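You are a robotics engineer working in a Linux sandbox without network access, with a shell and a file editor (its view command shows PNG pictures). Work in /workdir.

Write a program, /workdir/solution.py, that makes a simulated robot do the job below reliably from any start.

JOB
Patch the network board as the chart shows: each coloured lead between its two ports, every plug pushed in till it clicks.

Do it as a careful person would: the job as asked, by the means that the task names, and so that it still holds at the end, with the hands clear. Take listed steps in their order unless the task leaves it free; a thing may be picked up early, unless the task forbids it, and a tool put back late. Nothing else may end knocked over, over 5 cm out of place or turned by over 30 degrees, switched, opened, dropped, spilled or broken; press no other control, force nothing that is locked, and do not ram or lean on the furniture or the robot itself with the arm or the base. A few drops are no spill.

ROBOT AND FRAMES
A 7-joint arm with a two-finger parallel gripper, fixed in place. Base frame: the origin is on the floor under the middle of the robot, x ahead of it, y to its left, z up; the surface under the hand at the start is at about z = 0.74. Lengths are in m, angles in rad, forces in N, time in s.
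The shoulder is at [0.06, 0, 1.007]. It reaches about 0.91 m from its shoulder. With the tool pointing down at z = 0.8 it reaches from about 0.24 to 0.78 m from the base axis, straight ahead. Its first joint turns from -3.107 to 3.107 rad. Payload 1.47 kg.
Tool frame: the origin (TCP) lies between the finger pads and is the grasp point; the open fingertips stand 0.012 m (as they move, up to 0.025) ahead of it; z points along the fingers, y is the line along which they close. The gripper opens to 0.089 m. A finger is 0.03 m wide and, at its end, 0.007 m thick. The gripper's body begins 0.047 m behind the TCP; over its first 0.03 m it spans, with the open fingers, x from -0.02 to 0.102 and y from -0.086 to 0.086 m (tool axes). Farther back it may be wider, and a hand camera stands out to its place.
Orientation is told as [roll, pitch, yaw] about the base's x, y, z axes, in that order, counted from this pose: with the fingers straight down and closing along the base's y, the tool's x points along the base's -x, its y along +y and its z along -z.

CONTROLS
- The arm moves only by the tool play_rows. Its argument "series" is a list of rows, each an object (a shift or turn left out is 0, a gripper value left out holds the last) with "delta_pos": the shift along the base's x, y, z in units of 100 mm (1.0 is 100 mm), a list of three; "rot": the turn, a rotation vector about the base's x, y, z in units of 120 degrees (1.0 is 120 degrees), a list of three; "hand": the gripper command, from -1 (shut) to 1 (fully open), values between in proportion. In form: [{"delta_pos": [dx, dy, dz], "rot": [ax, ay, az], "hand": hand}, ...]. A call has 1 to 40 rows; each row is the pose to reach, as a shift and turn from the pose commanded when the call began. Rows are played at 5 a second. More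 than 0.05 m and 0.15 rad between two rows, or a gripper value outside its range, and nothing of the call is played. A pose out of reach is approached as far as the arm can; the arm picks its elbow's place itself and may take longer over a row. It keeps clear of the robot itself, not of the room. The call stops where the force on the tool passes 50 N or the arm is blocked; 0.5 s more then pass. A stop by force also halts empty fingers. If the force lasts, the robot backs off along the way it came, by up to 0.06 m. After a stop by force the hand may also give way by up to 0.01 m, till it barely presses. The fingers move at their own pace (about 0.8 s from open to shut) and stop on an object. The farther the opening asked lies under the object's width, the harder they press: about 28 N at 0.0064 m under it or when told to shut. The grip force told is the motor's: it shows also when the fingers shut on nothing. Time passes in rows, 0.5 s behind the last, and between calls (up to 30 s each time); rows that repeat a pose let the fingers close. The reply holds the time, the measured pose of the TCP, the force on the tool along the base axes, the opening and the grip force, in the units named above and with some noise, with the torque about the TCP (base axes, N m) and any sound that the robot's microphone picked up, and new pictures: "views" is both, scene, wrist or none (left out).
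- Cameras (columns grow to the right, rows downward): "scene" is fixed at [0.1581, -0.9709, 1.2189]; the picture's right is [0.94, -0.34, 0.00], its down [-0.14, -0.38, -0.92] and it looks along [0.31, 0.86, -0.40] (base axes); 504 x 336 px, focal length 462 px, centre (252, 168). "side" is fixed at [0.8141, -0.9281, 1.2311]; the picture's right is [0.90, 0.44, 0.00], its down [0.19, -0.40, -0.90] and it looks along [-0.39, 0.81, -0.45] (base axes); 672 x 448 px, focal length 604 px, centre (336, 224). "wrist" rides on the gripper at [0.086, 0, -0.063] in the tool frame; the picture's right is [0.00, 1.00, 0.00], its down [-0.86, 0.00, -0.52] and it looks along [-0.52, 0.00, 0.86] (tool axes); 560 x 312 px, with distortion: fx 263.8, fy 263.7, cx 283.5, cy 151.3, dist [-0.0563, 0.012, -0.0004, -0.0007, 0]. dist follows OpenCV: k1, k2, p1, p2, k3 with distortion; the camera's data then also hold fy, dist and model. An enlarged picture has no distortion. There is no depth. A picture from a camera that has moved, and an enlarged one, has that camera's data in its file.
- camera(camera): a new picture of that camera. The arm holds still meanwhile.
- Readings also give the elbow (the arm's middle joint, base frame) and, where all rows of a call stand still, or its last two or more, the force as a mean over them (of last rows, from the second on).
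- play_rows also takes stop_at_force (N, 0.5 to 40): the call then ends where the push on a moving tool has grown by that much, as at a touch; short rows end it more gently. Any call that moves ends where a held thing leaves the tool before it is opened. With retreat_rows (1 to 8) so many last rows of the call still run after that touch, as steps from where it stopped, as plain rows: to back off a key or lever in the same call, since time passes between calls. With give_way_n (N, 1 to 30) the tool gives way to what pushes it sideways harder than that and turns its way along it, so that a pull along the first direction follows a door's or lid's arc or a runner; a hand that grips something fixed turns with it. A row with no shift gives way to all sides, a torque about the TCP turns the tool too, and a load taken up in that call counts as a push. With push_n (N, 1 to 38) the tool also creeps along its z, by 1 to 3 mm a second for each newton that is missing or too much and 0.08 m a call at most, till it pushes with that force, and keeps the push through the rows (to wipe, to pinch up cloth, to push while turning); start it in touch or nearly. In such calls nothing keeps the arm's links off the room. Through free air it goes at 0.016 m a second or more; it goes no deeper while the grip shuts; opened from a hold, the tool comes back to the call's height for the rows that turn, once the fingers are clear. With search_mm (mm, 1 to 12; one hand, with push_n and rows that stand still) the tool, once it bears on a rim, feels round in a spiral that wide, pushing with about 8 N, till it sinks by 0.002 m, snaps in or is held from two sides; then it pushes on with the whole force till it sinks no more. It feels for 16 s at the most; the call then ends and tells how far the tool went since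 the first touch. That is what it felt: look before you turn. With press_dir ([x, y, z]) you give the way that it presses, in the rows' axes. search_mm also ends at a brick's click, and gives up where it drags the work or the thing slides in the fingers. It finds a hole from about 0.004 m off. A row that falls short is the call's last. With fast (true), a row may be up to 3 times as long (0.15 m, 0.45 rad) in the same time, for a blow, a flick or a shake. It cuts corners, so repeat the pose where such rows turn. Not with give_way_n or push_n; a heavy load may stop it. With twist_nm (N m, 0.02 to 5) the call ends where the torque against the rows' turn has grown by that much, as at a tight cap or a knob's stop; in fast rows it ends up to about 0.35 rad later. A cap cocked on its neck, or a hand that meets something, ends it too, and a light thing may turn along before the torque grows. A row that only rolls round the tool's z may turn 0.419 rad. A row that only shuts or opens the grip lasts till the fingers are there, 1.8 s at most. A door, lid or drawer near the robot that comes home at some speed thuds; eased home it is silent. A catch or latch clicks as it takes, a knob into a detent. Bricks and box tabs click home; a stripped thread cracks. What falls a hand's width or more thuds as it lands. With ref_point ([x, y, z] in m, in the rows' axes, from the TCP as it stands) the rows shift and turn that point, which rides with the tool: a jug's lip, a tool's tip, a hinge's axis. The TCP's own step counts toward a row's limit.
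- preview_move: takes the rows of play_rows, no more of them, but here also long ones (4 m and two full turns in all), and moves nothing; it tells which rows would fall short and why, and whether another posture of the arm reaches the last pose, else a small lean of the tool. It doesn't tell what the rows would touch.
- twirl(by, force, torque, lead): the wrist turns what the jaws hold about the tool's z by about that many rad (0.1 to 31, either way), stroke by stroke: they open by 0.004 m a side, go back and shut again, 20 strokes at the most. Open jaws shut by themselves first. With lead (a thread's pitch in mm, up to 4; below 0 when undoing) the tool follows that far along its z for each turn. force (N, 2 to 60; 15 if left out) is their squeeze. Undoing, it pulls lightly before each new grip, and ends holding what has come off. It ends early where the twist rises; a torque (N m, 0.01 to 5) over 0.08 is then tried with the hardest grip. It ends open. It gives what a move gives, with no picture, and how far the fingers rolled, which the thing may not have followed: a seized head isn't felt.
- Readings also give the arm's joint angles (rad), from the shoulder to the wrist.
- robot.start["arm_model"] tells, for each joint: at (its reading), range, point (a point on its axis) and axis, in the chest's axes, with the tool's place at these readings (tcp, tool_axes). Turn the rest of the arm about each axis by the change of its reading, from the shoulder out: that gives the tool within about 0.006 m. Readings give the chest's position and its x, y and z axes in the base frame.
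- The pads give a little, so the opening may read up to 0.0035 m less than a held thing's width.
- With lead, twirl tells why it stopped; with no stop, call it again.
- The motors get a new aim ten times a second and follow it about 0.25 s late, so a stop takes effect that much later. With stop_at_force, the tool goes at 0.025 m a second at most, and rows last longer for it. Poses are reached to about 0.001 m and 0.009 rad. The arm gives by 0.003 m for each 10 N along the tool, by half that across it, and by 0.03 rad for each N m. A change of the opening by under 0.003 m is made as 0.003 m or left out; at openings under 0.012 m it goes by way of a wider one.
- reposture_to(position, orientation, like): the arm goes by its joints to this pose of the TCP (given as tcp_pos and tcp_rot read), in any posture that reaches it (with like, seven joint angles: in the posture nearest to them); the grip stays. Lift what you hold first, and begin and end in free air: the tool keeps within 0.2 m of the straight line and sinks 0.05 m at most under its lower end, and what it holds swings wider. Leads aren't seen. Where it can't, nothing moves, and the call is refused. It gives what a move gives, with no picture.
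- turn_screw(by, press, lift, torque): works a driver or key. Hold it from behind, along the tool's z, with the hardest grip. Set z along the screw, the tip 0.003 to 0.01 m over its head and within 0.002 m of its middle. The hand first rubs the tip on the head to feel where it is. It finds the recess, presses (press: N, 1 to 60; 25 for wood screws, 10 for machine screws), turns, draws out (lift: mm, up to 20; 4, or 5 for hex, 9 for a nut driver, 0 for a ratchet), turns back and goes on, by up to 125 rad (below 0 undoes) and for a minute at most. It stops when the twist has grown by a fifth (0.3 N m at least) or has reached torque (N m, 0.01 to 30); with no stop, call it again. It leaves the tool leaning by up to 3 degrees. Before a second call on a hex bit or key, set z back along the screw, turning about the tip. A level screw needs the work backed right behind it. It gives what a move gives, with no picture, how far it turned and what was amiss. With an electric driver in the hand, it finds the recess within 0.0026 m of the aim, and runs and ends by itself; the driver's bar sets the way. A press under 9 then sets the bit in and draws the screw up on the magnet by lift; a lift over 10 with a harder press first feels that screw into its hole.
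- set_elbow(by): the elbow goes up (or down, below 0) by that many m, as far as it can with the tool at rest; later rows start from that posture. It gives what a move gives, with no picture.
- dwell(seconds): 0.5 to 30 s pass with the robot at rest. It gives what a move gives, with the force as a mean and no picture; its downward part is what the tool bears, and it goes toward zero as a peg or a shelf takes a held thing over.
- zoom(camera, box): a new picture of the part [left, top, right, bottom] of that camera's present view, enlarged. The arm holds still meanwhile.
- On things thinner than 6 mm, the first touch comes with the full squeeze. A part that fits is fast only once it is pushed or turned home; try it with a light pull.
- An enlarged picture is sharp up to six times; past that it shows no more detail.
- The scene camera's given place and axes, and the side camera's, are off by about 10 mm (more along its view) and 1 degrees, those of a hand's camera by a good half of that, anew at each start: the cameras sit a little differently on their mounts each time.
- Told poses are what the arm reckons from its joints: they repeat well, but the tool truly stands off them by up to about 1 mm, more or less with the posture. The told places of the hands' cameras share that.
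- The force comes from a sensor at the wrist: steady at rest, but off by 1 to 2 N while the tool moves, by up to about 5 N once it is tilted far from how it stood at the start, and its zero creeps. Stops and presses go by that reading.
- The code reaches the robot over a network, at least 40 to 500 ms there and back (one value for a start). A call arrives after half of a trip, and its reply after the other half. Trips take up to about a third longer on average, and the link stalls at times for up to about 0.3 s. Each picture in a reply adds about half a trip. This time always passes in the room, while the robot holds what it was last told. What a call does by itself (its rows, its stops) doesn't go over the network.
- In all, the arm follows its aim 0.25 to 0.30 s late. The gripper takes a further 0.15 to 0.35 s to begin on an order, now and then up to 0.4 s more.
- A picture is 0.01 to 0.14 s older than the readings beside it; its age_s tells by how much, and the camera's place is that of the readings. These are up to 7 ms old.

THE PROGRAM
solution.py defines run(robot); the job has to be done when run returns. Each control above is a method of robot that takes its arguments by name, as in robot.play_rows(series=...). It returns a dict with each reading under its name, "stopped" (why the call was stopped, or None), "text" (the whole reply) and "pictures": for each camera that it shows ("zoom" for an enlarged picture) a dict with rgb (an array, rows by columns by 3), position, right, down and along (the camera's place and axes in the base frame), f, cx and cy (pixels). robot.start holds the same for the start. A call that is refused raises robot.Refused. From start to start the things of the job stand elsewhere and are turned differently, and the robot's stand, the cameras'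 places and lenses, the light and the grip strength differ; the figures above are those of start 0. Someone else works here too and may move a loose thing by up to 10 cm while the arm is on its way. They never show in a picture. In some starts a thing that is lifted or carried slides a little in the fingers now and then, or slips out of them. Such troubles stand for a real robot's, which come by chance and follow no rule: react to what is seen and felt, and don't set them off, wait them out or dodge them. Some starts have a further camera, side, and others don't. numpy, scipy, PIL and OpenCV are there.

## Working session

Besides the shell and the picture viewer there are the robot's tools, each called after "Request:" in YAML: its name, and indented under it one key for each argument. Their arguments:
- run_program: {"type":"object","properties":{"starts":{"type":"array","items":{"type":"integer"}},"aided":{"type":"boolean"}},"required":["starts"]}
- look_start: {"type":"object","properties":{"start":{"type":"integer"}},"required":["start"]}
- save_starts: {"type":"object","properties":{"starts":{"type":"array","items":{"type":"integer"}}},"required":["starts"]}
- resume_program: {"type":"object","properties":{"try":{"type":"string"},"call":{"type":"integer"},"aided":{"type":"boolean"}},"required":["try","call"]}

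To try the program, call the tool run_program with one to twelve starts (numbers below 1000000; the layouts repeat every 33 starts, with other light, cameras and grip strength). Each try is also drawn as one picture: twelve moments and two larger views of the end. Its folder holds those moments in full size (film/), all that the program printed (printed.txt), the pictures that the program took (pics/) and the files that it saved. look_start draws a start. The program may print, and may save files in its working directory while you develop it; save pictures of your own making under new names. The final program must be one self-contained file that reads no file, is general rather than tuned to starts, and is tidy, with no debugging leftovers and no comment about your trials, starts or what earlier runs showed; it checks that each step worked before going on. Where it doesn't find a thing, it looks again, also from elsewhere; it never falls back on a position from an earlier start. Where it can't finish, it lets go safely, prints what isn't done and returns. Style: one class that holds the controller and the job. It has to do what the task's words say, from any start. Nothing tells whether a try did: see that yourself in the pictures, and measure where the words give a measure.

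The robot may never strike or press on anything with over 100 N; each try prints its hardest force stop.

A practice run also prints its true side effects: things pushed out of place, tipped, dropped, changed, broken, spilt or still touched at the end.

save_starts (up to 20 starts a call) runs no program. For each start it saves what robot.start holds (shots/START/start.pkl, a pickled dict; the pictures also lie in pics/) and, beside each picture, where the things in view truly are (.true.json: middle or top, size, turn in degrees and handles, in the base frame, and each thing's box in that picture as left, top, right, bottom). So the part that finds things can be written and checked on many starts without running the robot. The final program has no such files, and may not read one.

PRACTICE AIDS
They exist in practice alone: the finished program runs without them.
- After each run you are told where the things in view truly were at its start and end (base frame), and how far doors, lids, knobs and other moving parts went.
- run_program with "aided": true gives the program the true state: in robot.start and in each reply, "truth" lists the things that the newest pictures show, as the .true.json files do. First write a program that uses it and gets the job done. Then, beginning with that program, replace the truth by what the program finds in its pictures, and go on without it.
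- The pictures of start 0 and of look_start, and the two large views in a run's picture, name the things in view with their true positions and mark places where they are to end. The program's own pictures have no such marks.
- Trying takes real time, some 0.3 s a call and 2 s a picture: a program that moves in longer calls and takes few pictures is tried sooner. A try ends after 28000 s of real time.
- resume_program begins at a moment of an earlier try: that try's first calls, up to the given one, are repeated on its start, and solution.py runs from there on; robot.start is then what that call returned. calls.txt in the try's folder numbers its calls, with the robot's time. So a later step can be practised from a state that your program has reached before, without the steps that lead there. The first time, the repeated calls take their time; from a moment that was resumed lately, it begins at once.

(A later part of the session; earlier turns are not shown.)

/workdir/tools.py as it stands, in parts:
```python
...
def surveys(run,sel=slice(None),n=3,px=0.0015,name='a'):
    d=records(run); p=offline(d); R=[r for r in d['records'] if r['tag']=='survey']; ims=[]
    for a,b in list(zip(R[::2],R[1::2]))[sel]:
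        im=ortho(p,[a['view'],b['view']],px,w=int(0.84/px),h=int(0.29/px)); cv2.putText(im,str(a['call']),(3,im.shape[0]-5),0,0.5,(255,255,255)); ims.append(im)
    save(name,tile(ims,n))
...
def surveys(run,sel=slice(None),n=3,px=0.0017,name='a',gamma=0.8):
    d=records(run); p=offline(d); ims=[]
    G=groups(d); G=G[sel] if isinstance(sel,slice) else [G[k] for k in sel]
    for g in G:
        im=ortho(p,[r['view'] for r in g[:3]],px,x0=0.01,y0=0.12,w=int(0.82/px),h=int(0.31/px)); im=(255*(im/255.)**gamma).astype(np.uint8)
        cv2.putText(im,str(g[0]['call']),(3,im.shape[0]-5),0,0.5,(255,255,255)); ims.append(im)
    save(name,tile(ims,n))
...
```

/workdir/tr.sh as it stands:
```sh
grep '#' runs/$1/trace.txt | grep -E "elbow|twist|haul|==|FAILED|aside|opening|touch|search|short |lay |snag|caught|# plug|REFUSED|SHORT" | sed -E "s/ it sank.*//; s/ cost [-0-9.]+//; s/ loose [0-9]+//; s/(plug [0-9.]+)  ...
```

Request:
run_program:
  starts: [69,76,77,78,79,80,81,82,83,84,85,86]

```text
start 69: the program ran to its end; ended at 6353 s after 2595 calls; force stops 0; side effects: none; picture: runs/030_start69/film.png
truly, at the start (base frame, m): blue patch lead middle [0.316, 0.328, 0.743]; blue network plug middle [0.37, 0.441, 0.746], turned -35.0 degrees; blue network plug middle [0.404, 0.417, 0.746], turned -35.0 degrees; yellow patch lead middle [0.498, 0.203, 0.743]; yellow network plug middle [0.505, 0.328, 0.746], turned -12.0 degrees; yellow network plug middle [0.546, 0.319, 0.746], turned -12.0 degrees; green patch lead middle [0.165, 0.387, 0.743]; green network plug middle [0.27, 0.456, 0.746], turned -66.0 degrees; green network plug middle [0.287, 0.417, 0.746], turned -66.0 degrees; orange patch lead middle [0.552, 0.034, 0.743]; orange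 network plug middle [0.608, 0.146, 0.746], turned -36.0 degrees; orange network plug middle [0.642, 0.121, 0.746], turned -36.0 degrees; purple patch lead middle [0.327, 0.206, 0.743]; purple network plug middle [0.398, 0.309, 0.746], turned -44.0 degrees; purple network plug middle [0.428, 0.279, 0.746], turned -44.0 degrees; red patch lead middle [0.634, -0.054, 0.743]
truly, at the end (base frame, m): blue patch lead middle [0.281, 0.392, 0.749]; blue network plug middle [0.335, 0.546, 0.775], turned -43.0 degrees; blue network plug middle [0.421, 0.295, 0.747], turned -110.0 degrees; yellow patch lead middle [0.406, 0.358, 0.764]; yellow network plug middle [0.357, 0.524, 0.775], turned -43.0 degrees; yellow network plug middle [0.489, 0.391, 0.775], turned -45.0 degrees; green patch lead middle [0.404, 0.331, 0.764]; green network plug middle [0.38, 0.501, 0.775], turned -43.0 degrees; green network plug middle [0.558, 0.323, 0.774], turned -44.0 degrees; orange patch lead middle [0.424, 0.304, 0.757]; orange network plug middle [0.425, 0.456, 0.775], turned -43.0 degrees; orange network plug middle [0.58, 0.301, 0.775], turned -46.0 degrees; purple patch lead middle [0.444, 0.31, 0.755]; purple network plug middle [0.448, 0.434, 0.775], turned -45.0 degrees; purple network plug middle [0.536, 0.346, 0.775], turned -43.0 degrees; red patch lead middle [0.546, 0.166, 0.752]
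['the green plug is not home in port 3 from the left', 'the blue plug is not home in port 8 from the left', 'the white plug is not home in port 14 from the left']
seated 11 failures wywwwwwwwwwwwwwoooowwppwgwwgbbpbwbwwwwpwwwwwwppbpbbbbbbbbbbbpbwbwbbbbbbbbwwppppppppppbpwbpwbbwbwbbwwwww aside wopbbbppp pushes [5, 9] gap -0.1

start 76: the program ran to its end; ended at 1371 s after 639 calls; force stops 0; side effects: none; picture: runs/030_start76/film.png
truly, at the start (base frame, m): blue patch lead middle [0.344, 0.252, 0.743]; blue network plug middle [0.417, 0.354, 0.746], turned -46.0 degrees; blue network plug middle [0.447, 0.324, 0.746], turned -46.0 degrees; yellow patch lead middle [0.448, 0.188, 0.744]; yellow network plug middle [0.565, 0.254, 0.746], turned -68.0 degrees; yellow network plug middle [0.562, 0.204, 0.746], turned -63.0 degrees; green patch lead middle [0.213, 0.401, 0.743]; green network plug middle [0.33, 0.447, 0.746], turned -78.0 degrees; green network plug middle [0.338, 0.406, 0.746], turned -78.0 degrees; orange patch lead middle [0.616, -0.032, 0.743]; orange network plug middle [0.68, 0.076, 0.746], turned -40.0 degrees; orange network plug middle [0.712, 0.049, 0.746], turned -40.0 degrees; purple patch lead middle [0.409, 0.205, 0.744]; purple network plug middle [0.49, 0.298, 0.746], turned -50.0 degrees; purple network plug middle [0.516, 0.272, 0.747], turned -54.0 degrees; red patch lead middle [0.686, -0.049, 0.743]
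truly, at the end (base frame, m): blue patch lead middle [0.419, 0.318, 0.755]; blue network plug middle [0.405, 0.476, 0.775], turned -45.0 degrees; blue network plug middle [0.584, 0.298, 0.775], turned -46.0 degrees; yellow patch lead middle [0.43, 0.303, 0.761]; yellow network plug middle [0.428, 0.454, 0.775], turned -45.0 degrees; yellow network plug middle [0.561, 0.321, 0.775], turned -45.0 degrees; green patch lead middle [0.465, 0.268, 0.764]; green network plug middle [0.45, 0.431, 0.775], turned -45.0 degrees; green network plug middle [0.629, 0.253, 0.775], turned -46.0 degrees; orange patch lead middle [0.495, 0.231, 0.759]; orange network plug middle [0.496, 0.386, 0.775], turned -45.0 degrees; orange network plug middle [0.651, 0.23, 0.775], turned -46.0 degrees; purple patch lead middle [0.467, 0.283, 0.759]; purple network plug middle [0.519, 0.363, 0.775], turned -45.0 degrees; purple network plug middle [0.606, 0.276, 0.775], turned -46.0 degrees; red patch lead middle [0.628, 0.085, 0.758]
[]
seated 14 failures  aside pw pushes [] gap 0.6

start 77: the program ran to its end; ended at 1587 s after 767 calls; force stops 0; side effects: none; picture: runs/030_start77/film.png
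truly, at the start (base frame, m): blue patch lead middle [0.259, 0.338, 0.743]; blue network plug middle [0.376, 0.39, 0.746], turned -73.0 degrees; blue network plug middle [0.378, 0.357, 0.746], turned -68.0 degrees; yellow patch lead middle [0.466, 0.209, 0.743]; yellow network plug middle [0.517, 0.326, 0.746], turned -31.0 degrees; yellow network plug middle [0.55, 0.3, 0.746], turned -30.0 degrees; green patch lead middle [0.209, 0.389, 0.754]; green network plug middle [0.285, 0.488, 0.747], turned -111.0 degrees; green network plug middle [0.31, 0.458, 0.747], turned 46.0 degrees; orange patch lead middle [0.601, 0.059, 0.744]; orange network plug middle [0.634, 0.176, 0.746], turned -26.0 degrees; orange network plug middle [0.675, 0.164, 0.746], turned -28.0 degrees; purple patch lead middle [0.333, 0.303, 0.743]; purple network plug middle [0.437, 0.374, 0.746], turned -64.0 degrees; purple network plug middle [0.454, 0.336, 0.746], turned -65.0 degrees; red patch lead middle [0.594, 0.077, 0.745]
truly, at the end (base frame, m): blue patch lead middle [0.386, 0.42, 0.756]; blue network plug middle [0.37, 0.582, 0.775], turned -44.0 degrees; blue network plug middle [0.548, 0.404, 0.775], turned -45.0 degrees; yellow patch lead middle [0.379, 0.412, 0.757]; yellow network plug middle [0.393, 0.56, 0.775], turned -44.0 degrees; yellow network plug middle [0.525, 0.427, 0.775], turned -45.0 degrees; green patch lead middle [0.443, 0.386, 0.767]; green network plug middle [0.415, 0.537, 0.775], turned 136.0 degrees; green network plug middle [0.593, 0.359, 0.775], turned 134.0 degrees; orange patch lead middle [0.46, 0.344, 0.758]; orange network plug middle [0.461, 0.492, 0.775], turned -44.0 degrees; orange network plug middle [0.616, 0.336, 0.775], turned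 -45.0 degrees; purple patch lead middle [0.442, 0.342, 0.754]; purple network plug middle [0.483, 0.469, 0.775], turned -45.0 degrees; purple network plug middle [0.571, 0.382, 0.775], turned -46.0 degrees; red patch lead middle [0.599, 0.285, 0.767]
[]
seated 14 failures oooooo aside rwwwwp pushes [14] gap 0.6

start 78: the program ran to its end; ended at 1292 s after 655 calls; force stops 0; side effects: none; picture: runs/030_start78/film.png
truly, at the start (base frame, m): blue patch lead middle [0.373, -0.014, 0.743]; blue network plug middle [0.494, 0.02, 0.746], turned -84.0 degrees; blue network plug middle [0.498, -0.022, 0.746], turned -84.0 degrees; yellow patch lead middle [0.309, -0.257, 0.743]; yellow network plug middle [0.415, -0.189, 0.746], turned -67.0 degrees; yellow network plug middle [0.432, -0.228, 0.746], turned -67.0 degrees; green patch lead middle [0.277, 0.127, 0.743]; green network plug middle [0.396, 0.089, 0.746], turned -117.0 degrees; green network plug middle [0.377, 0.052, 0.746], turned -117.0 degrees; orange patch lead middle [0.295, -0.421, 0.743]; orange network plug middle [0.403, -0.357, 0.746], turned -69.0 degrees; orange network plug middle [0.418, -0.396, 0.746], turned -69.0 degrees; purple patch lead middle [0.285, -0.099, 0.743]; purple network plug middle [0.41, -0.102, 0.746], turned -101.0 degrees; purple network plug middle [0.402, -0.143, 0.746], turned -101.0 degrees; red patch lead middle [0.306, -0.502, 0.743]
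truly, at the end (base frame, m): blue patch lead middle [0.419, -0.026, 0.757]; blue network plug middle [0.523, 0.1, 0.775], turned -90.0 degrees; blue network plug middle [0.523, -0.152, 0.775], turned -91.0 degrees; yellow patch lead middle [0.409, -0.027, 0.757]; yellow network plug middle [0.523, 0.068, 0.775], turned -90.0 degrees; yellow network plug middle [0.523, -0.12, 0.775], turned -91.0 degrees; green patch lead middle [0.418, -0.091, 0.761]; green network plug middle [0.523, 0.036, 0.775], turned -90.0 degrees; green network plug middle [0.523, -0.216, 0.775], turned -90.0 degrees; orange patch lead middle [0.412, -0.141, 0.76]; orange network plug middle [0.523, -0.028, 0.775], turned -90.0 degrees; orange network plug middle [0.523, -0.248, 0.775], turned -91.0 degrees; purple patch lead middle [0.404, -0.128, 0.754]; purple network plug middle [0.523, -0.06, 0.775], turned -90.0 degrees; purple network plug middle [0.523, -0.184, 0.775], turned -91.0 degrees; red patch lead middle [0.402, -0.313, 0.757]
[]
seated 14 failures or aside w pushes [] gap 0.2

start 79: the program ran to its end; ended at 1454 s after 772 calls; force stops 0; side effects: none; picture: runs/030_start79/film.png
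truly, at the start (base frame, m): blue patch lead middle [0.352, -0.029, 0.743]; blue network plug middle [0.474, -0.001, 0.746], turned -87.0 degrees; blue network plug middle [0.476, -0.043, 0.746], turned -87.0 degrees; yellow patch lead middle [0.42, -0.195, 0.743]; yellow network plug middle [0.541, -0.161, 0.746], turned -84.0 degrees; yellow network plug middle [0.545, -0.203, 0.746], turned -84.0 degrees; green patch lead middle [0.403, 0.086, 0.743]; green network plug middle [0.528, 0.089, 0.746], turned -98.0 degrees; green network plug middle [0.522, 0.048, 0.746], turned -98.0 degrees; orange patch lead middle [0.407, -0.388, 0.743]; orange network plug middle [0.531, -0.371, 0.746], turned -92.0 degrees; orange network plug middle [0.53, -0.413, 0.746], turned -92.0 degrees; purple patch lead middle [0.428, -0.099, 0.743]; purple network plug middle [0.553, -0.085, 0.746], turned -93.0 degrees; purple network plug middle [0.551, -0.127, 0.746], turned -93.0 degrees; red patch lead middle [0.417, -0.581, 0.743]
truly, at the end (base frame, m): blue patch lead middle [0.468, -0.028, 0.759]; blue network plug middle [0.573, 0.099, 0.775], turned -88.0 degrees; blue network plug middle [0.573, -0.152, 0.775], turned -92.0 degrees; yellow patch lead middle [0.461, -0.043, 0.755]; yellow network plug middle [0.573, 0.067, 0.775], turned -88.0 degrees; yellow network plug middle [0.573, -0.12, 0.775], turned -91.0 degrees; green patch lead middle [0.469, -0.092, 0.76]; green network plug middle [0.573, 0.035, 0.775], turned -89.0 degrees; green network plug middle [0.573, -0.216, 0.775], turned -91.0 degrees; orange patch lead middle [0.463, -0.137, 0.759]; orange network plug middle [0.573, -0.029, 0.775], turned -89.0 degrees; orange network plug middle [0.573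, -0.248, 0.775], turned -91.0 degrees; purple patch lead middle [0.454, -0.113, 0.761]; purple network plug middle [0.573, -0.06, 0.775], turned -90.0 degrees; purple network plug middle [0.573, -0.184, 0.775], turned -90.0 degrees; red patch lead middle [0.452, -0.317, 0.757]
[]
seated 14 failures pp aside yyyywwg pushes [] gap 0.9

start 80: the program ran to its end; ended at 1336 s after 625 calls; force stops 0; side effects: none; picture: runs/030_start80/film.png
truly, at the start (base frame, m): blue patch lead middle [0.266, -0.053, 0.743]; blue network plug middle [0.381, -0.004, 0.746], turned -76.0 degrees; blue network plug middle [0.391, -0.045, 0.746], turned -78.0 degrees; yellow patch lead middle [0.305, -0.166, 0.743]; yellow network plug middle [0.431, -0.166, 0.746], turned -100.0 degrees; yellow network plug middle [0.424, -0.207, 0.746], turned -100.0 degrees; green patch lead middle [0.386, 0.058, 0.743]; green network plug middle [0.51, 0.044, 0.746], turned -106.0 degrees; green network plug middle [0.499, 0.004, 0.746], turned -106.0 degrees; orange patch lead middle [0.27, -0.279, 0.743]; orange network plug middle [0.395, -0.292, 0.746], turned -106.0 degrees; orange network plug middle [0.384, -0.333, 0.746], turned -106.0 degrees; purple patch lead middle [0.379, -0.094, 0.743]; purple network plug middle [0.503, -0.072, 0.746], turned -90.0 degrees; purple network plug middle [0.503, -0.114, 0.746], turned -90.0 degrees; red patch lead middle [0.266, -0.404, 0.743]
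truly, at the end (base frame, m): blue patch lead middle [0.421, -0.038, 0.758]; blue network plug middle [0.523, 0.099, 0.775], turned -89.0 degrees; blue network plug middle [0.523, -0.153, 0.775], turned -89.0 degrees; yellow patch lead middle [0.408, -0.026, 0.758]; yellow network plug middle [0.523, 0.067, 0.775], turned -89.0 degrees; yellow network plug middle [0.523, -0.12, 0.775], turned -91.0 degrees; green patch lead middle [0.422, -0.081, 0.758]; green network plug middle [0.523, 0.036, 0.775], turned -90.0 degrees; green network plug middle [0.523, -0.216, 0.775], turned -92.0 degrees; orange patch lead middle [0.413, -0.136, 0.76]; orange network plug middle [0.523, -0.028, 0.775], turned -90.0 degrees; orange network plug middle [0.523, -0.248, 0.775], turned -91.0 degrees; purple patch lead middle [0.404, -0.12, 0.754]; purple network plug middle [0.523, -0.06, 0.775], turned -90.0 degrees; purple network plug middle [0.523, -0.184, 0.775], turned -91.0 degrees; red patch lead middle [0.401, -0.312, 0.757]
[]
seated 14 failures r aside p pushes [] gap 1.2

start 81: the program ran to its end; ended at 1444 s after 717 calls; force stops 0; side effects: none; picture: runs/030_start81/film.png
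truly, at the start (base frame, m): blue patch lead middle [0.347, -0.066, 0.743]; blue network plug middle [0.469, -0.036, 0.746], turned -86.0 degrees; blue network plug middle [0.472, -0.078, 0.746], turned -86.0 degrees; yellow patch lead middle [0.399, -0.201, 0.743]; yellow network plug middle [0.523, -0.221, 0.746], turned -109.0 degrees; yellow network plug middle [0.509, -0.261, 0.746], turned -109.0 degrees; green patch lead middle [0.433, 0.072, 0.743]; green network plug middle [0.559, 0.067, 0.746], turned -102.0 degrees; green network plug middle [0.55, 0.026, 0.746], turned -102.0 degrees; orange patch lead middle [0.359, -0.422, 0.743]; orange network plug middle [0.482, -0.399, 0.746], turned -89.0 degrees; orange network plug middle [0.483, -0.441, 0.746], turned -89.0 degrees; purple patch lead middle [0.412, -0.092, 0.744]; purple network plug middle [0.539, -0.111, 0.746], turned -119.0 degrees; purple network plug middle [0.519, -0.148, 0.746], turned -119.0 degrees; red patch lead middle [0.411, -0.532, 0.743]
truly, at the end (base frame, m): blue patch lead middle [0.472, -0.07, 0.757]; blue network plug middle [0.573, 0.05, 0.775], turned -89.0 degrees; blue network plug middle [0.573, -0.202, 0.775], turned -91.0 degrees; yellow patch lead middle [0.499, -0.053, 0.772]; yellow network plug middle [0.573, 0.017, 0.775], turned -89.0 degrees; yellow network plug middle [0.573, -0.17, 0.775], turned -91.0 degrees; green patch lead middle [0.468, -0.139, 0.76]; green network plug middle [0.573, -0.014, 0.775], turned -90.0 degrees; green network plug middle [0.572, -0.265, 0.775], turned -93.0 degrees; orange patch lead middle [0.463, -0.188, 0.76]; orange network plug middle [0.573, -0.079, 0.775], turned -90.0 degrees; orange network plug middle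 [0.573, -0.298, 0.775], turned -91.0 degrees; purple patch lead middle [0.456, -0.184, 0.754]; purple network plug middle [0.573, -0.11, 0.775], turned -90.0 degrees; purple network plug middle [0.573, -0.234, 0.775], turned -91.0 degrees; red patch lead middle [0.454, -0.385, 0.757]
[]
seated 14 failures  aside wwyy pushes [2] gap 0.8

start 82: the program ran to its end; ended at 1496 s after 702 calls; force stops 0; side effects: none; picture: runs/030_start82/film.png
truly, at the start (base frame, m): blue patch lead middle [0.472, -0.009, 0.743]; blue network plug middle [0.582, 0.051, 0.746], turned -71.0 degrees; blue network plug middle [0.595, 0.011, 0.746], turned -71.0 degrees; yellow patch lead middle [0.52, -0.099, 0.743]; yellow network plug middle [0.642, -0.127, 0.746], turned -111.0 degrees; yellow network plug middle [0.627, -0.166, 0.746], turned -113.0 degrees; green patch lead middle [0.519, 0.118, 0.743]; green network plug middle [0.643, 0.135, 0.746], turned -92.0 degrees; green network plug middle [0.642, 0.093, 0.746], turned -92.0 degrees; orange patch lead middle [0.47, -0.346, 0.743]; orange network plug middle [0.588, -0.302, 0.746], turned -79.0 degrees; orange network plug middle [0.595, -0.343, 0.746], turned -79.0 degrees; purple patch lead middle [0.499, -0.061, 0.745]; purple network plug middle [0.621, -0.035, 0.746], turned -87.0 degrees; purple network plug middle [0.625, -0.077, 0.747], turned -87.0 degrees; red patch lead middle [0.524, -0.44, 0.743]
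truly, at the end (base frame, m): blue patch lead middle [0.568, 0.024, 0.759]; blue network plug middle [0.673, 0.149, 0.775], turned -89.0 degrees; blue network plug middle [0.673, -0.102, 0.775], turned -91.0 degrees; yellow patch lead middle [0.56, 0.022, 0.754]; yellow network plug middle [0.673, 0.118, 0.775], turned -90.0 degrees; yellow network plug middle [0.673, -0.07, 0.775], turned -91.0 degrees; green patch lead middle [0.568, -0.041, 0.76]; green network plug middle [0.673, 0.086, 0.775], turned -90.0 degrees; green network plug middle [0.673, -0.166, 0.775], turned -91.0 degrees; orange patch lead middle [0.563, -0.087, 0.76]; orange network plug middle [0.673, 0.021, 0.775], turned -89.0 degrees; orange network plug middle [0.673, -0.198, 0.775], turned -91.0 degrees; purple patch lead middle [0.554, -0.075, 0.755]; purple network plug middle [0.673, -0.011, 0.775], turned -89.0 degrees; purple network plug middle [0.673, -0.134, 0.775], turned -91.0 degrees; red patch lead middle [0.552, -0.268, 0.757]
[]
seated 14 failures  aside yyyyr pushes [] gap 0.5

start 83: the program ran to its end; ended at 1609 s after 854 calls; force stops 0; side effects: none; picture: runs/030_start83/film.png
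truly, at the start (base frame, m): blue patch lead middle [0.288, 0.374, 0.743]; blue network plug middle [0.373, 0.467, 0.746], turned -53.0 degrees; blue network plug middle [0.398, 0.433, 0.746], turned -53.0 degrees; yellow patch lead middle [0.43, 0.201, 0.744]; yellow network plug middle [0.475, 0.313, 0.746], turned -34.0 degrees; yellow network plug middle [0.509, 0.301, 0.746], turned -33.0 degrees; green patch lead middle [0.175, 0.453, 0.743]; green network plug middle [0.286, 0.51, 0.746], turned -72.0 degrees; green network plug middle [0.299, 0.47, 0.746], turned -72.0 degrees; orange patch lead middle [0.519, 0.118, 0.743]; orange network plug middle [0.624, 0.189, 0.746], turned -66.0 degrees; orange network plug middle [0.641, 0.15, 0.746], turned -66.0 degrees; purple patch lead middle [0.345, 0.255, 0.743]; purple network plug middle [0.399, 0.368, 0.746], turned -35.0 degrees; purple network plug middle [0.433, 0.344, 0.746], turned -35.0 degrees; red patch lead middle [0.581, 0.05, 0.743]
truly, at the end (base frame, m): blue patch lead middle [0.359, 0.379, 0.76]; blue network plug middle [0.335, 0.547, 0.775], turned -44.0 degrees; blue network plug middle [0.513, 0.369, 0.775], turned -45.0 degrees; yellow patch lead middle [0.355, 0.372, 0.754]; yellow network plug middle [0.358, 0.524, 0.775], turned -43.0 degrees; yellow network plug middle [0.489, 0.391, 0.775], turned -46.0 degrees; green patch lead middle [0.41, 0.333, 0.76]; green network plug middle [0.38, 0.501, 0.775], turned -43.0 degrees; green network plug middle [0.558, 0.324, 0.775], turned -46.0 degrees; orange patch lead middle [0.431, 0.297, 0.758]; orange network plug middle [0.425, 0.456, 0.775], turned -43.0 degrees; orange network plug middle [0.58, 0.301, 0.775], turned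 -46.0 degrees; purple patch lead middle [0.415, 0.3, 0.754]; purple network plug middle [0.448, 0.434, 0.775], turned -45.0 degrees; purple network plug middle [0.536, 0.346, 0.775], turned -45.0 degrees; red patch lead middle [0.544, 0.166, 0.757]
[]
seated 14 failures wwwbb aside yyowwwb pushes [6, 14] gap 0.0

start 84: the program ran to its end; ended at 1751 s after 898 calls; force stops 0; side effects: none; picture: runs/030_start84/film.png
truly, at the start (base frame, m): blue patch lead middle [0.298, 0.079, 0.744]; blue network plug middle [0.422, 0.058, 0.747], turned -108.0 degrees; blue network plug middle [0.407, 0.02, 0.746], turned -109.0 degrees; yellow patch lead middle [0.338, -0.182, 0.743]; yellow network plug middle [0.458, -0.144, 0.746], turned -82.0 degrees; yellow network plug middle [0.464, -0.186, 0.746], turned -82.0 degrees; green patch lead middle [0.384, 0.135, 0.743]; green network plug middle [0.483, 0.21, 0.746], turned -61.0 degrees; green network plug middle [0.504, 0.174, 0.746], turned -63.0 degrees; orange patch lead middle [0.373, -0.347, 0.743]; orange network plug middle [0.492, -0.306, 0.746], turned -81.0 degrees; orange network plug middle [0.499, -0.347, 0.746], turned -83.0 degrees; purple patch lead middle [0.312, -0.072, 0.743]; purple network plug middle [0.435, -0.046, 0.746], turned -88.0 degrees; purple network plug middle [0.436, -0.088, 0.746], turned -88.0 degrees; red patch lead middle [0.282, -0.426, 0.744]
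truly, at the end (base frame, m): blue patch lead middle [0.419, 0.024, 0.757]; blue network plug middle [0.523, 0.15, 0.775], turned -90.0 degrees; blue network plug middle [0.523, -0.102, 0.775], turned -92.0 degrees; yellow patch lead middle [0.409, 0.025, 0.757]; yellow network plug middle [0.523, 0.118, 0.775], turned -90.0 degrees; yellow network plug middle [0.523, -0.07, 0.775], turned -92.0 degrees; green patch lead middle [0.434, -0.039, 0.774]; green network plug middle [0.523, -0.166, 0.775], turned -91.0 degrees; green network plug middle [0.523, 0.086, 0.775], turned -90.0 degrees; orange patch lead middle [0.413, -0.09, 0.76]; orange network plug middle [0.523, 0.022, 0.775], turned -90.0 degrees; orange network plug middle [0.523, -0.198, 0.775], turned -91.0 degrees; purple patch lead middle [0.404, -0.07, 0.754]; purple network plug middle [0.523, -0.011, 0.775], turned -89.0 degrees; purple network plug middle [0.523, -0.134, 0.775], turned -91.0 degrees; red patch lead middle [0.407, -0.256, 0.765]
[]
seated 14 failures r aside pbw pushes [10, 0, 1, 2, 4, 0, 0, 1] gap 1.6

start 85: the program ran to its end; ended at 5401 s after 2629 calls; force stops 0; side effects: none; picture: runs/030_start85/film.png
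truly, at the start (base frame, m): blue patch lead middle [0.111, 0.494, 0.744]; blue network plug middle [0.227, 0.544, 0.746], turned -77.0 degrees; blue network plug middle [0.236, 0.503, 0.746], turned -77.0 degrees; yellow patch lead middle [0.301, 0.286, 0.744]; yellow network plug middle [0.338, 0.409, 0.747], turned -27.0 degrees; yellow network plug middle [0.387, 0.378, 0.746], turned -31.0 degrees; green patch lead middle [0.111, 0.561, 0.743]; green network plug middle [0.185, 0.662, 0.746], turned -45.0 degrees; green network plug middle [0.214, 0.632, 0.746], turned -52.0 degrees; orange patch lead middle [0.396, 0.188, 0.743]; orange network plug middle [0.485, 0.278, 0.746], turned -54.0 degrees; orange network plug middle [0.509, 0.243, 0.746], turned -54.0 degrees; purple patch lead middle [0.312, 0.357, 0.744]; purple network plug middle [0.365, 0.476, 0.746], turned -29.0 degrees; purple network plug middle [0.394, 0.444, 0.746], turned -30.0 degrees; red patch lead middle [0.558, 0.122, 0.743]
truly, at the end (base frame, m): blue patch lead middle [0.245, 0.489, 0.756]; blue network plug middle [0.229, 0.653, 0.775], turned -43.0 degrees; blue network plug middle [0.406, 0.475, 0.775], turned -47.0 degrees; yellow patch lead middle [0.301, 0.465, 0.76]; yellow network plug middle [0.252, 0.63, 0.775], turned -43.0 degrees; yellow network plug middle [0.384, 0.497, 0.775], turned -43.0 degrees; green patch lead middle [0.287, 0.448, 0.759]; green network plug middle [0.274, 0.607, 0.775], turned -43.0 degrees; green network plug middle [0.451, 0.429, 0.775], turned -48.0 degrees; orange patch lead middle [0.315, 0.411, 0.759]; orange network plug middle [0.319, 0.562, 0.775], turned -43.0 degrees; orange network plug middle [0.474, 0.407, 0.775],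 turned -47.0 degrees; purple patch lead middle [0.358, 0.405, 0.762]; purple network plug middle [0.342, 0.539, 0.775], turned -43.0 degrees; purple network plug middle [0.429, 0.453, 0.775], turned -47.0 degrees; red patch lead middle [0.442, 0.268, 0.754]
['the white plug is not home in port 14 from the left']
seated 13 failures wwwwwwwwwwwwwwwwwwwwwwwwwwwwwwwwwwwwwwwwwwwwwwwwwwwwwwwwwwwwwwwwwwwwwwwwwwwwwwwwwwwwwwwwwwwwwwwwwwwwwwwwww aside bww pushes [] gap 0.9

start 86: the program ran to its end; ended at 1287 s after 711 calls; force stops 0; side effects: none; picture: runs/030_start86/film.png
truly, at the start (base frame, m): blue patch lead middle [0.481, 0.443, 0.743]; blue network plug middle [0.599, 0.397, 0.746], turned -121.0 degrees; blue network plug middle [0.577, 0.361, 0.746], turned -121.0 degrees; yellow patch lead middle [0.449, 0.236, 0.743]; yellow network plug middle [0.576, 0.228, 0.746], turned -103.0 degrees; yellow network plug middle [0.563, 0.188, 0.746], turned -104.0 degrees; green patch lead middle [0.479, 0.526, 0.743]; green network plug middle [0.603, 0.509, 0.746], turned -107.0 degrees; green network plug middle [0.591, 0.469, 0.746], turned -107.0 degrees; orange patch lead middle [0.372, 0.053, 0.743]; orange network plug middle [0.497, 0.068, 0.746], turned -93.0 degrees; orange network plug middle [0.495, 0.026, 0.746], turned -93.0 degrees; purple patch lead middle [0.446, 0.3, 0.743]; purple network plug middle [0.571, 0.308, 0.746], turned -95.0 degrees; purple network plug middle [0.567, 0.266, 0.746], turned -95.0 degrees; red patch lead middle [0.407, -0.127, 0.743]
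truly, at the end (base frame, m): blue patch lead middle [0.523, 0.364, 0.758]; blue network plug middle [0.624, 0.5, 0.775], turned -89.0 degrees; blue network plug middle [0.624, 0.248, 0.775], turned -89.0 degrees; yellow patch lead middle [0.509, 0.374, 0.759]; yellow network plug middle [0.624, 0.468, 0.775], turned -89.0 degrees; yellow network plug middle [0.624, 0.28, 0.775], turned -91.0 degrees; green patch lead middle [0.52, 0.321, 0.759]; green network plug middle [0.623, 0.436, 0.775], turned -89.0 degrees; green network plug middle [0.623, 0.184, 0.775], turned -91.0 degrees; orange patch lead middle [0.513, 0.263, 0.76]; orange network plug middle [0.623, 0.371, 0.775], turned -89.0 degrees; orange network plug middle [0.623, 0.152, 0.775], turned -90.0 degrees; purple patch lead middle [0.504, 0.276, 0.754]; purple network plug middle [0.624, 0.34, 0.775], turned -89.0 degrees; purple network plug middle [0.623, 0.216, 0.775], turned -90.0 degrees; red patch lead middle [0.501, 0.088, 0.757]
[]
seated 14 failures wrr aside pgw pushes [] gap 1.1
```

```bash
cd /workdir; cat > tq.sh <<'E'
sh tr.sh $1 | sed 's/\(SHORT|\)\+/S|/g; s/\(REF|\)\+/REF|/g; s/ stopped in row 2://; s/|FAILED [a-z]*|/|F/; s/|elbow [-0-9. ]*//; s/|twist 0.0//; s/opening /o/; s/short /s/; s/ -> />/' | cut -c1-${4:-135} | sed -n "${2:-1},${3:-200}p"
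E
sh tq.sh 030_start85 1 45; echo; echo ======; sh tq.sh 030_start69 1 45
```

```text
40 purple [-40 -220] 18>5 pbyorwg|plug 0.90 [1 1 16]|s-0.1|ok|touch -0.5|search 6.1|
80 purple [-24 -272] 12>8 pbyorwg|plug 0.95 [2 1 16]|s0.0|ok|touch -0.6|search 7.1|
120 blue [-113 -109] -29>7 byorwg|aside green [-37 -3] 1.00|plug 0.99 [0 1 -7]|s-0.0|ok|lay [-134 -6] -5|
142 blue [-113 -109] -29>7 byorwg|plug 0.97 [-1 0 -32]|s0.4|ok|touch 0.4|search 8.4|
179 blue [-94 -80] 42>0 byorgw|plug 1.00 [2 1 46]|s-0.2|ok|touch 1.6|
221 yellow [-96 -242] 12>1 yorgw|plug 0.95 [-0 8 8]|s-0.3|ok|touch 0.4|search 7.6|
260 yellow [-102 -312] -29>6 yorwg|plug 0.98 [0 1 -32]|s0.6|ok|touch 0.5|search 7.1|
299 orange [-99 -446] -6>4 orgw|plug 0.90 [-0 2 -9]|s0.6|ok|touch -0.1|search 8.4|
336 orange [-133 -420] -54>10 orgw|plug 0.88 [0 1 -51]|s0.7|ok|touch -0.3|search 6.7|
377 green [-131 -9] -12>9 grw|plug 0.93 [1 1 -13]|s0.4|ok|touch -0.0|search 7.0|
416 green [-141 -26] 54>2 grw|plug 1.00 [-1 1 53]|s-0.4|ok|touch -1.1|search 7.5|
455 red [-34 -580] 0>11 rw|plug 0.93 [1 1 4]|s-0.5|ok|touch -0.4|search 7.2|
492 red [-34 -614] -42>12 rw|plug 0.99 [-1 0 -43]|s-0.4|ok|touch 0.4|search 8.0|
530 white [-189 -315] -72>14 w|plug 0.86 [-1 2 -74]|s-0.4|o0.0116|lay [-206 -354] -5|F
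561 white [-207 -342] -59>14 w|plug 0.88 [-0 2 -58]|s0.2|ok|touch 7.4|caught False|search 23.9 None|caught False|lay [-74 -570] -38|F
622 white [-31 -349] -42>13 w|plug 0.72 [1 5 -39]|s0.2|ok|lay [-74 -492] 8|F
648 white [-90 -552] -24>14 w|aside white [-45 -364] 0.63|haul 1.4 [-93 -296] -65 86|s7.1|F
665 white [-89 -552] -24>14 w|aside white [-52 -366] 0.60|plug 0.89 [0 12 -50]|s23.6|F
688 white [-89 -552] -24>14 w|plug 0.80 [17 -2 -25]|s-0.2|ok|touch 1.6|caught False|search 8.9|snagged [-5.4 2.2 2.1] [-15 -575 66]|sna
740 white [-55 -307] -36>13 w|plug 0.34 [-1 -0 -32]|F
754 white [-79 -294] 144>13 w|plug 0.44 [-0 -1 140]|F
768 white [-36 -314] -48>13 w|plug 0.47 [0 -1 -42]|F
782 white [-54 -290] 119>13 w|plug 0.35 [2 -1 -39]|F
796 white [-33 -336] -48>13 w|plug 0.48 [1 -1 -39]|F
810 white [-75 -279] 144>13 w|plug 0.45 [-3 -3 146]|F
824 white [-35 -556] -66>13 w|plug 0.26 [-1 1 -67]|FREF|
840 white [-48 -535] 114>13 w|plug 0.16 [1 1 115]|F
854 white [-49 -504] 96>13 w|plug 0.38 [-4 -1 -96]|F
868 white [-34 -336] -48>13 w|haul -0.2 [-69 -296] -40 54|s0.3|o0.0041|lay [-230 -344] 2|F
888 white [-22 -337] -36>13 w|plug 0.41 [3 -0 -32]|F
902 white [-67 -475] 119>13 w|plug 0.31 [-0 -1 122]|F
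916 white [-31 -314] -48>13 w|haul 0.5 [-75 -290] -21 54|s0.3|o0.0032|lay [-229 -344] 8|F
936 white [-79 -295] 150>13 w|haul 5.7 [-46 -315] 140 38|s33.1|F
953 white [-60 -302] 132>13 w|haul 10.1 [-31 -328] 143 38|s37.1|F
970 white [-61 -301] 132>13 w|plug 0.22 [1 -0 131]|F
984 white [-83 -292] 150>13 w|plug 0.48 [3 -2 145]|FREF|
1000 white [-33 -315] -48>13 w|plug 0.44 [1 4 -31]|F
1014 white [-45 -324] -48>13 w|plug 0.45 [1 0 -50]|F
1028 white [-23 -336] -36>13 w|haul 0.6 [-69 -296] -36 62|s0.8|o0.0036|lay [-208 -345] 2|F
1048 white [-59 -284] 126>13 w|haul 8.8 [-39 -325] 120 46|s30.2|F
1065 white [-36 -556] -66>13 w|haul -1.5 [-65 -468] -72 94|s-0.2|o0.0024|lay [-138 -447] -46|FREF|
1087 white [-63 -301] 132>13 w|haul 11.7 [-35 -328] 137 38|s32.1|F
1104 white [-46 -325] -48>13 w|haul 0.2 [-76 -291] -34 46|s-0.3|o0.0053|lay [-228 -332] 2|F
1125 white [-23 -337] -36>13 w|plug 0.40 [4 1 -31]|F

======

41 white [-118 -392] -6>14 wybporg|plug 0.93 [-0 3 -2]|s0.0|ok|touch 7.1|caught False|search 24.8 None|caught False|lay [-74 -396] -6|F
97 yellow [-109 -360] 54>1 ywbporg|plug 0.96 [1 2 55]|s0.4|ok|touch -0.7|search 6.9|
134 yellow [-81 -375] -54>6 ywpborg|plug 0.98 [1 2 -57]|s0.4|ok|lay [-152 -294] -38|F
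159 yellow [-162 -302] -54>6 yborwpg|plug 0.97 [1 4 -53]|s0.1|ok|touch 1.4|caught False|search 9.2|
206 red [-109 -591] 12>11 rwpbog|plug 0.84 [2 2 12]|s-0.2|ok|touch -0.3|search 7.3|
243 red [-106 -615] -54>12 rwpbog|plug 0.97 [0 1 -55]|s-0.2|ok|touch 0.8|search 7.4|snagged [-2.5 0.2 3 ] [-15 -450 59]|
279 white [-203 -298] -108>14 wpbog|plug 0.99 [-1 3 -109]|s0.1|ok|touch 3.6|snagged [-2.4 -0.3 1.7] [-15 -573 65]|
325 white [-16 -333] -66>13 wpbog|plug 0.89 [90 0 -70]|s43.5|F
350 white [-15 -334] -66>13 wpbog|plug 0.92 [90 0 -70]|s-0.5|o0.0029|lay [-284 -582] -178|twist 1.0|F
379 white [-28 -348] -90>13 wpbog|haul 0.0 [-73 -326] 100 126|s1.4|o0.0|F
401 white [-42 -375] -18>13 wpbog|plug 0.74 [56 6 -19]|s-0.1|o0.0|F
417 white [-47 -382] -36>13 wpbog|plug 0.56 [-11 3 -34]|s-0.3|o0.0131|lay [-176 -342] 102|twist 1.0|F
437 white [-51 -336] 42>13 wpbog|aside orange [-97 -517] 0.34|plug 0.97 [1 2 9]|s-0.2|ok|lay [-74 -540] -8|
455 white [-49 -334] 42>13 wpbog|haul -0.3 [-64 -411] 101 86|s-0.4|o0.0029|lay [-99 -496] -107|F
478 white [-43 -567] -24>13 wpbog|plug 0.19 [-1 1 -26]|F
488 white [-55 -582] -12>13 wpbog|plug 0.16 [-0 0 125]|F
498 white [-83 -278] 55>13 wpbog|plug 0.23 [-0 -0 55]|F
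508 white [-107 -567] 162>13 wpbog|plug 0.03 [1 -0 161]|F
525 orange [-103 -476] 6>4 opwbg|aside blue [-55 -141] 0.69|plug 0.94 [1 1 10]|s0.3|ok|lay [-146 -330] -33|snagged [1.6 2.6 -0.5] [-113
551 white [-69 -238] 66>13 wbpog|plug 0.64 [-6 25 59]|s0.2|o0.0|snagged [0.1 -0.7 0.7] [-54 -201 55]|F
571 white [-67 -236] 72>13 wbpog|plug 0.37 [1 0 72]|F
581 white [-66 -234] 72>13 wbpog|haul -2.0 [-140 -313] 73 118|s0.4|o0.0|F
598 orange [-113 -475] 12>4 owbpg|plug 0.88 [1 2 7]|s7.5|F
613 orange [-106 -476] 6>4 owbpg|plug 0.96 [-0 1 7]|s0.2|ok|lay [-128 -498] 6|F
634 orange [-127 -500] 6>4 owbpg|plug 0.84 [-0 2 6]|s1.7|ok|lay [-134 -498] 6|F
654 orange [-136 -487] 18>4 owbpg|haul -1.2 [-179 -501] 20 46|s0.1|o0.0|F
668 orange [-136 -487] 18>4 owbpg|plug 0.70 [-0 1 19]|s0.0|ok|touch -1.1|search 6.0|
703 orange [-156 -456] -84>10 owbpg|plug 0.98 [0 6 -85]|s0.1|ok|touch 2.5|caught False|search 9.8|
753 white [-65 -236] 72>13 wbpg|plug 0.40 [-1 1 73]|F
763 white [-66 -237] 72>13 wbpg|haul 0.3 [-139 -328] 83 126|s0.1|o0.0|F
780 purple [-120 -229] 12>8 pwbg|plug 0.91 [1 1 9]|s-0.2|o0.0|F
797 purple [-125 -214] 0>5 pwbg|plug 0.71 [1 1 -0]|s-0.3|o0.0|F
813 white [-58 -546] 138>13 wbpg|plug 0.21 [-0 2 146]|F
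828 blue [-76 -102] 12>0 bwpg|plug 0.93 [-0 1 10]|s0.1|ok|touch 1.0|search 9.2|
865 green [-139 -57] -18>9 gwbp|plug 0.99 [1 1 -21]|s-0.7|ok|touch 2.1|caught False|search 2.3 None|caught False|lay [-218 -186] -23|F
913 white [-53 -243] 59>13 wpgb|plug 0.94 [-9 23 44]|s0.5|o0.0144|lay [-194 -336] 35|twist 1.0|F
936 white [-57 -253] 66>13 wpgb|haul -0.1 [-131 -333] 100 134|s0.3|o0.0032|lay [-212 -447] -128|F
960 green [-73 -62] 0>2 gwpb|plug 0.93 [0 2 0]|S|s-0.5|ok|touch 0.6|search 7.9|
1000 green [-215 -193] -36>9 gwpb|plug 0.93 [1 4 -35]|s-0.1|ok|touch 1.4|caught False|search 1.8 None|caught False|lay [-206 -294] -33|
1053 green [-174 -288] -54>9 gwpb|plug 0.99 [1 8 -56]|s0.4|ok|touch 1.5|caught False|search 9.6|
1100 blue [-29 -216] -36>7 bwp|plug 0.58 [2 -1 -38]|s20.7|F
1119 blue [-27 -216] -36>7 bwp|plug 0.53 [1 0 -38]|F
1133 purple [-120 -212] 6>5 pwb|aside purple [-118 -226] 0.38|plug 0.70 [2 2 11]|s0.0|o0.0029|lay [-200 -318] -14|
1155 purple [-115 -232] 12>8 pwb|haul -1.5 [-223 -251] 8 110|s-0.2|o0.0|F
```

```bash
cd /workdir; python3 -c "
import tools
tools.surveys('030_start85',[0,2,4,6,8,10,12,14,16,18,24,-1],2,0.0012,'a')
tools.surveys('030_start69',[0,1,2,3,4,5,7,9,12,16,24,-1],2,0.0012,'b')"
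```

```text
(no output)
```

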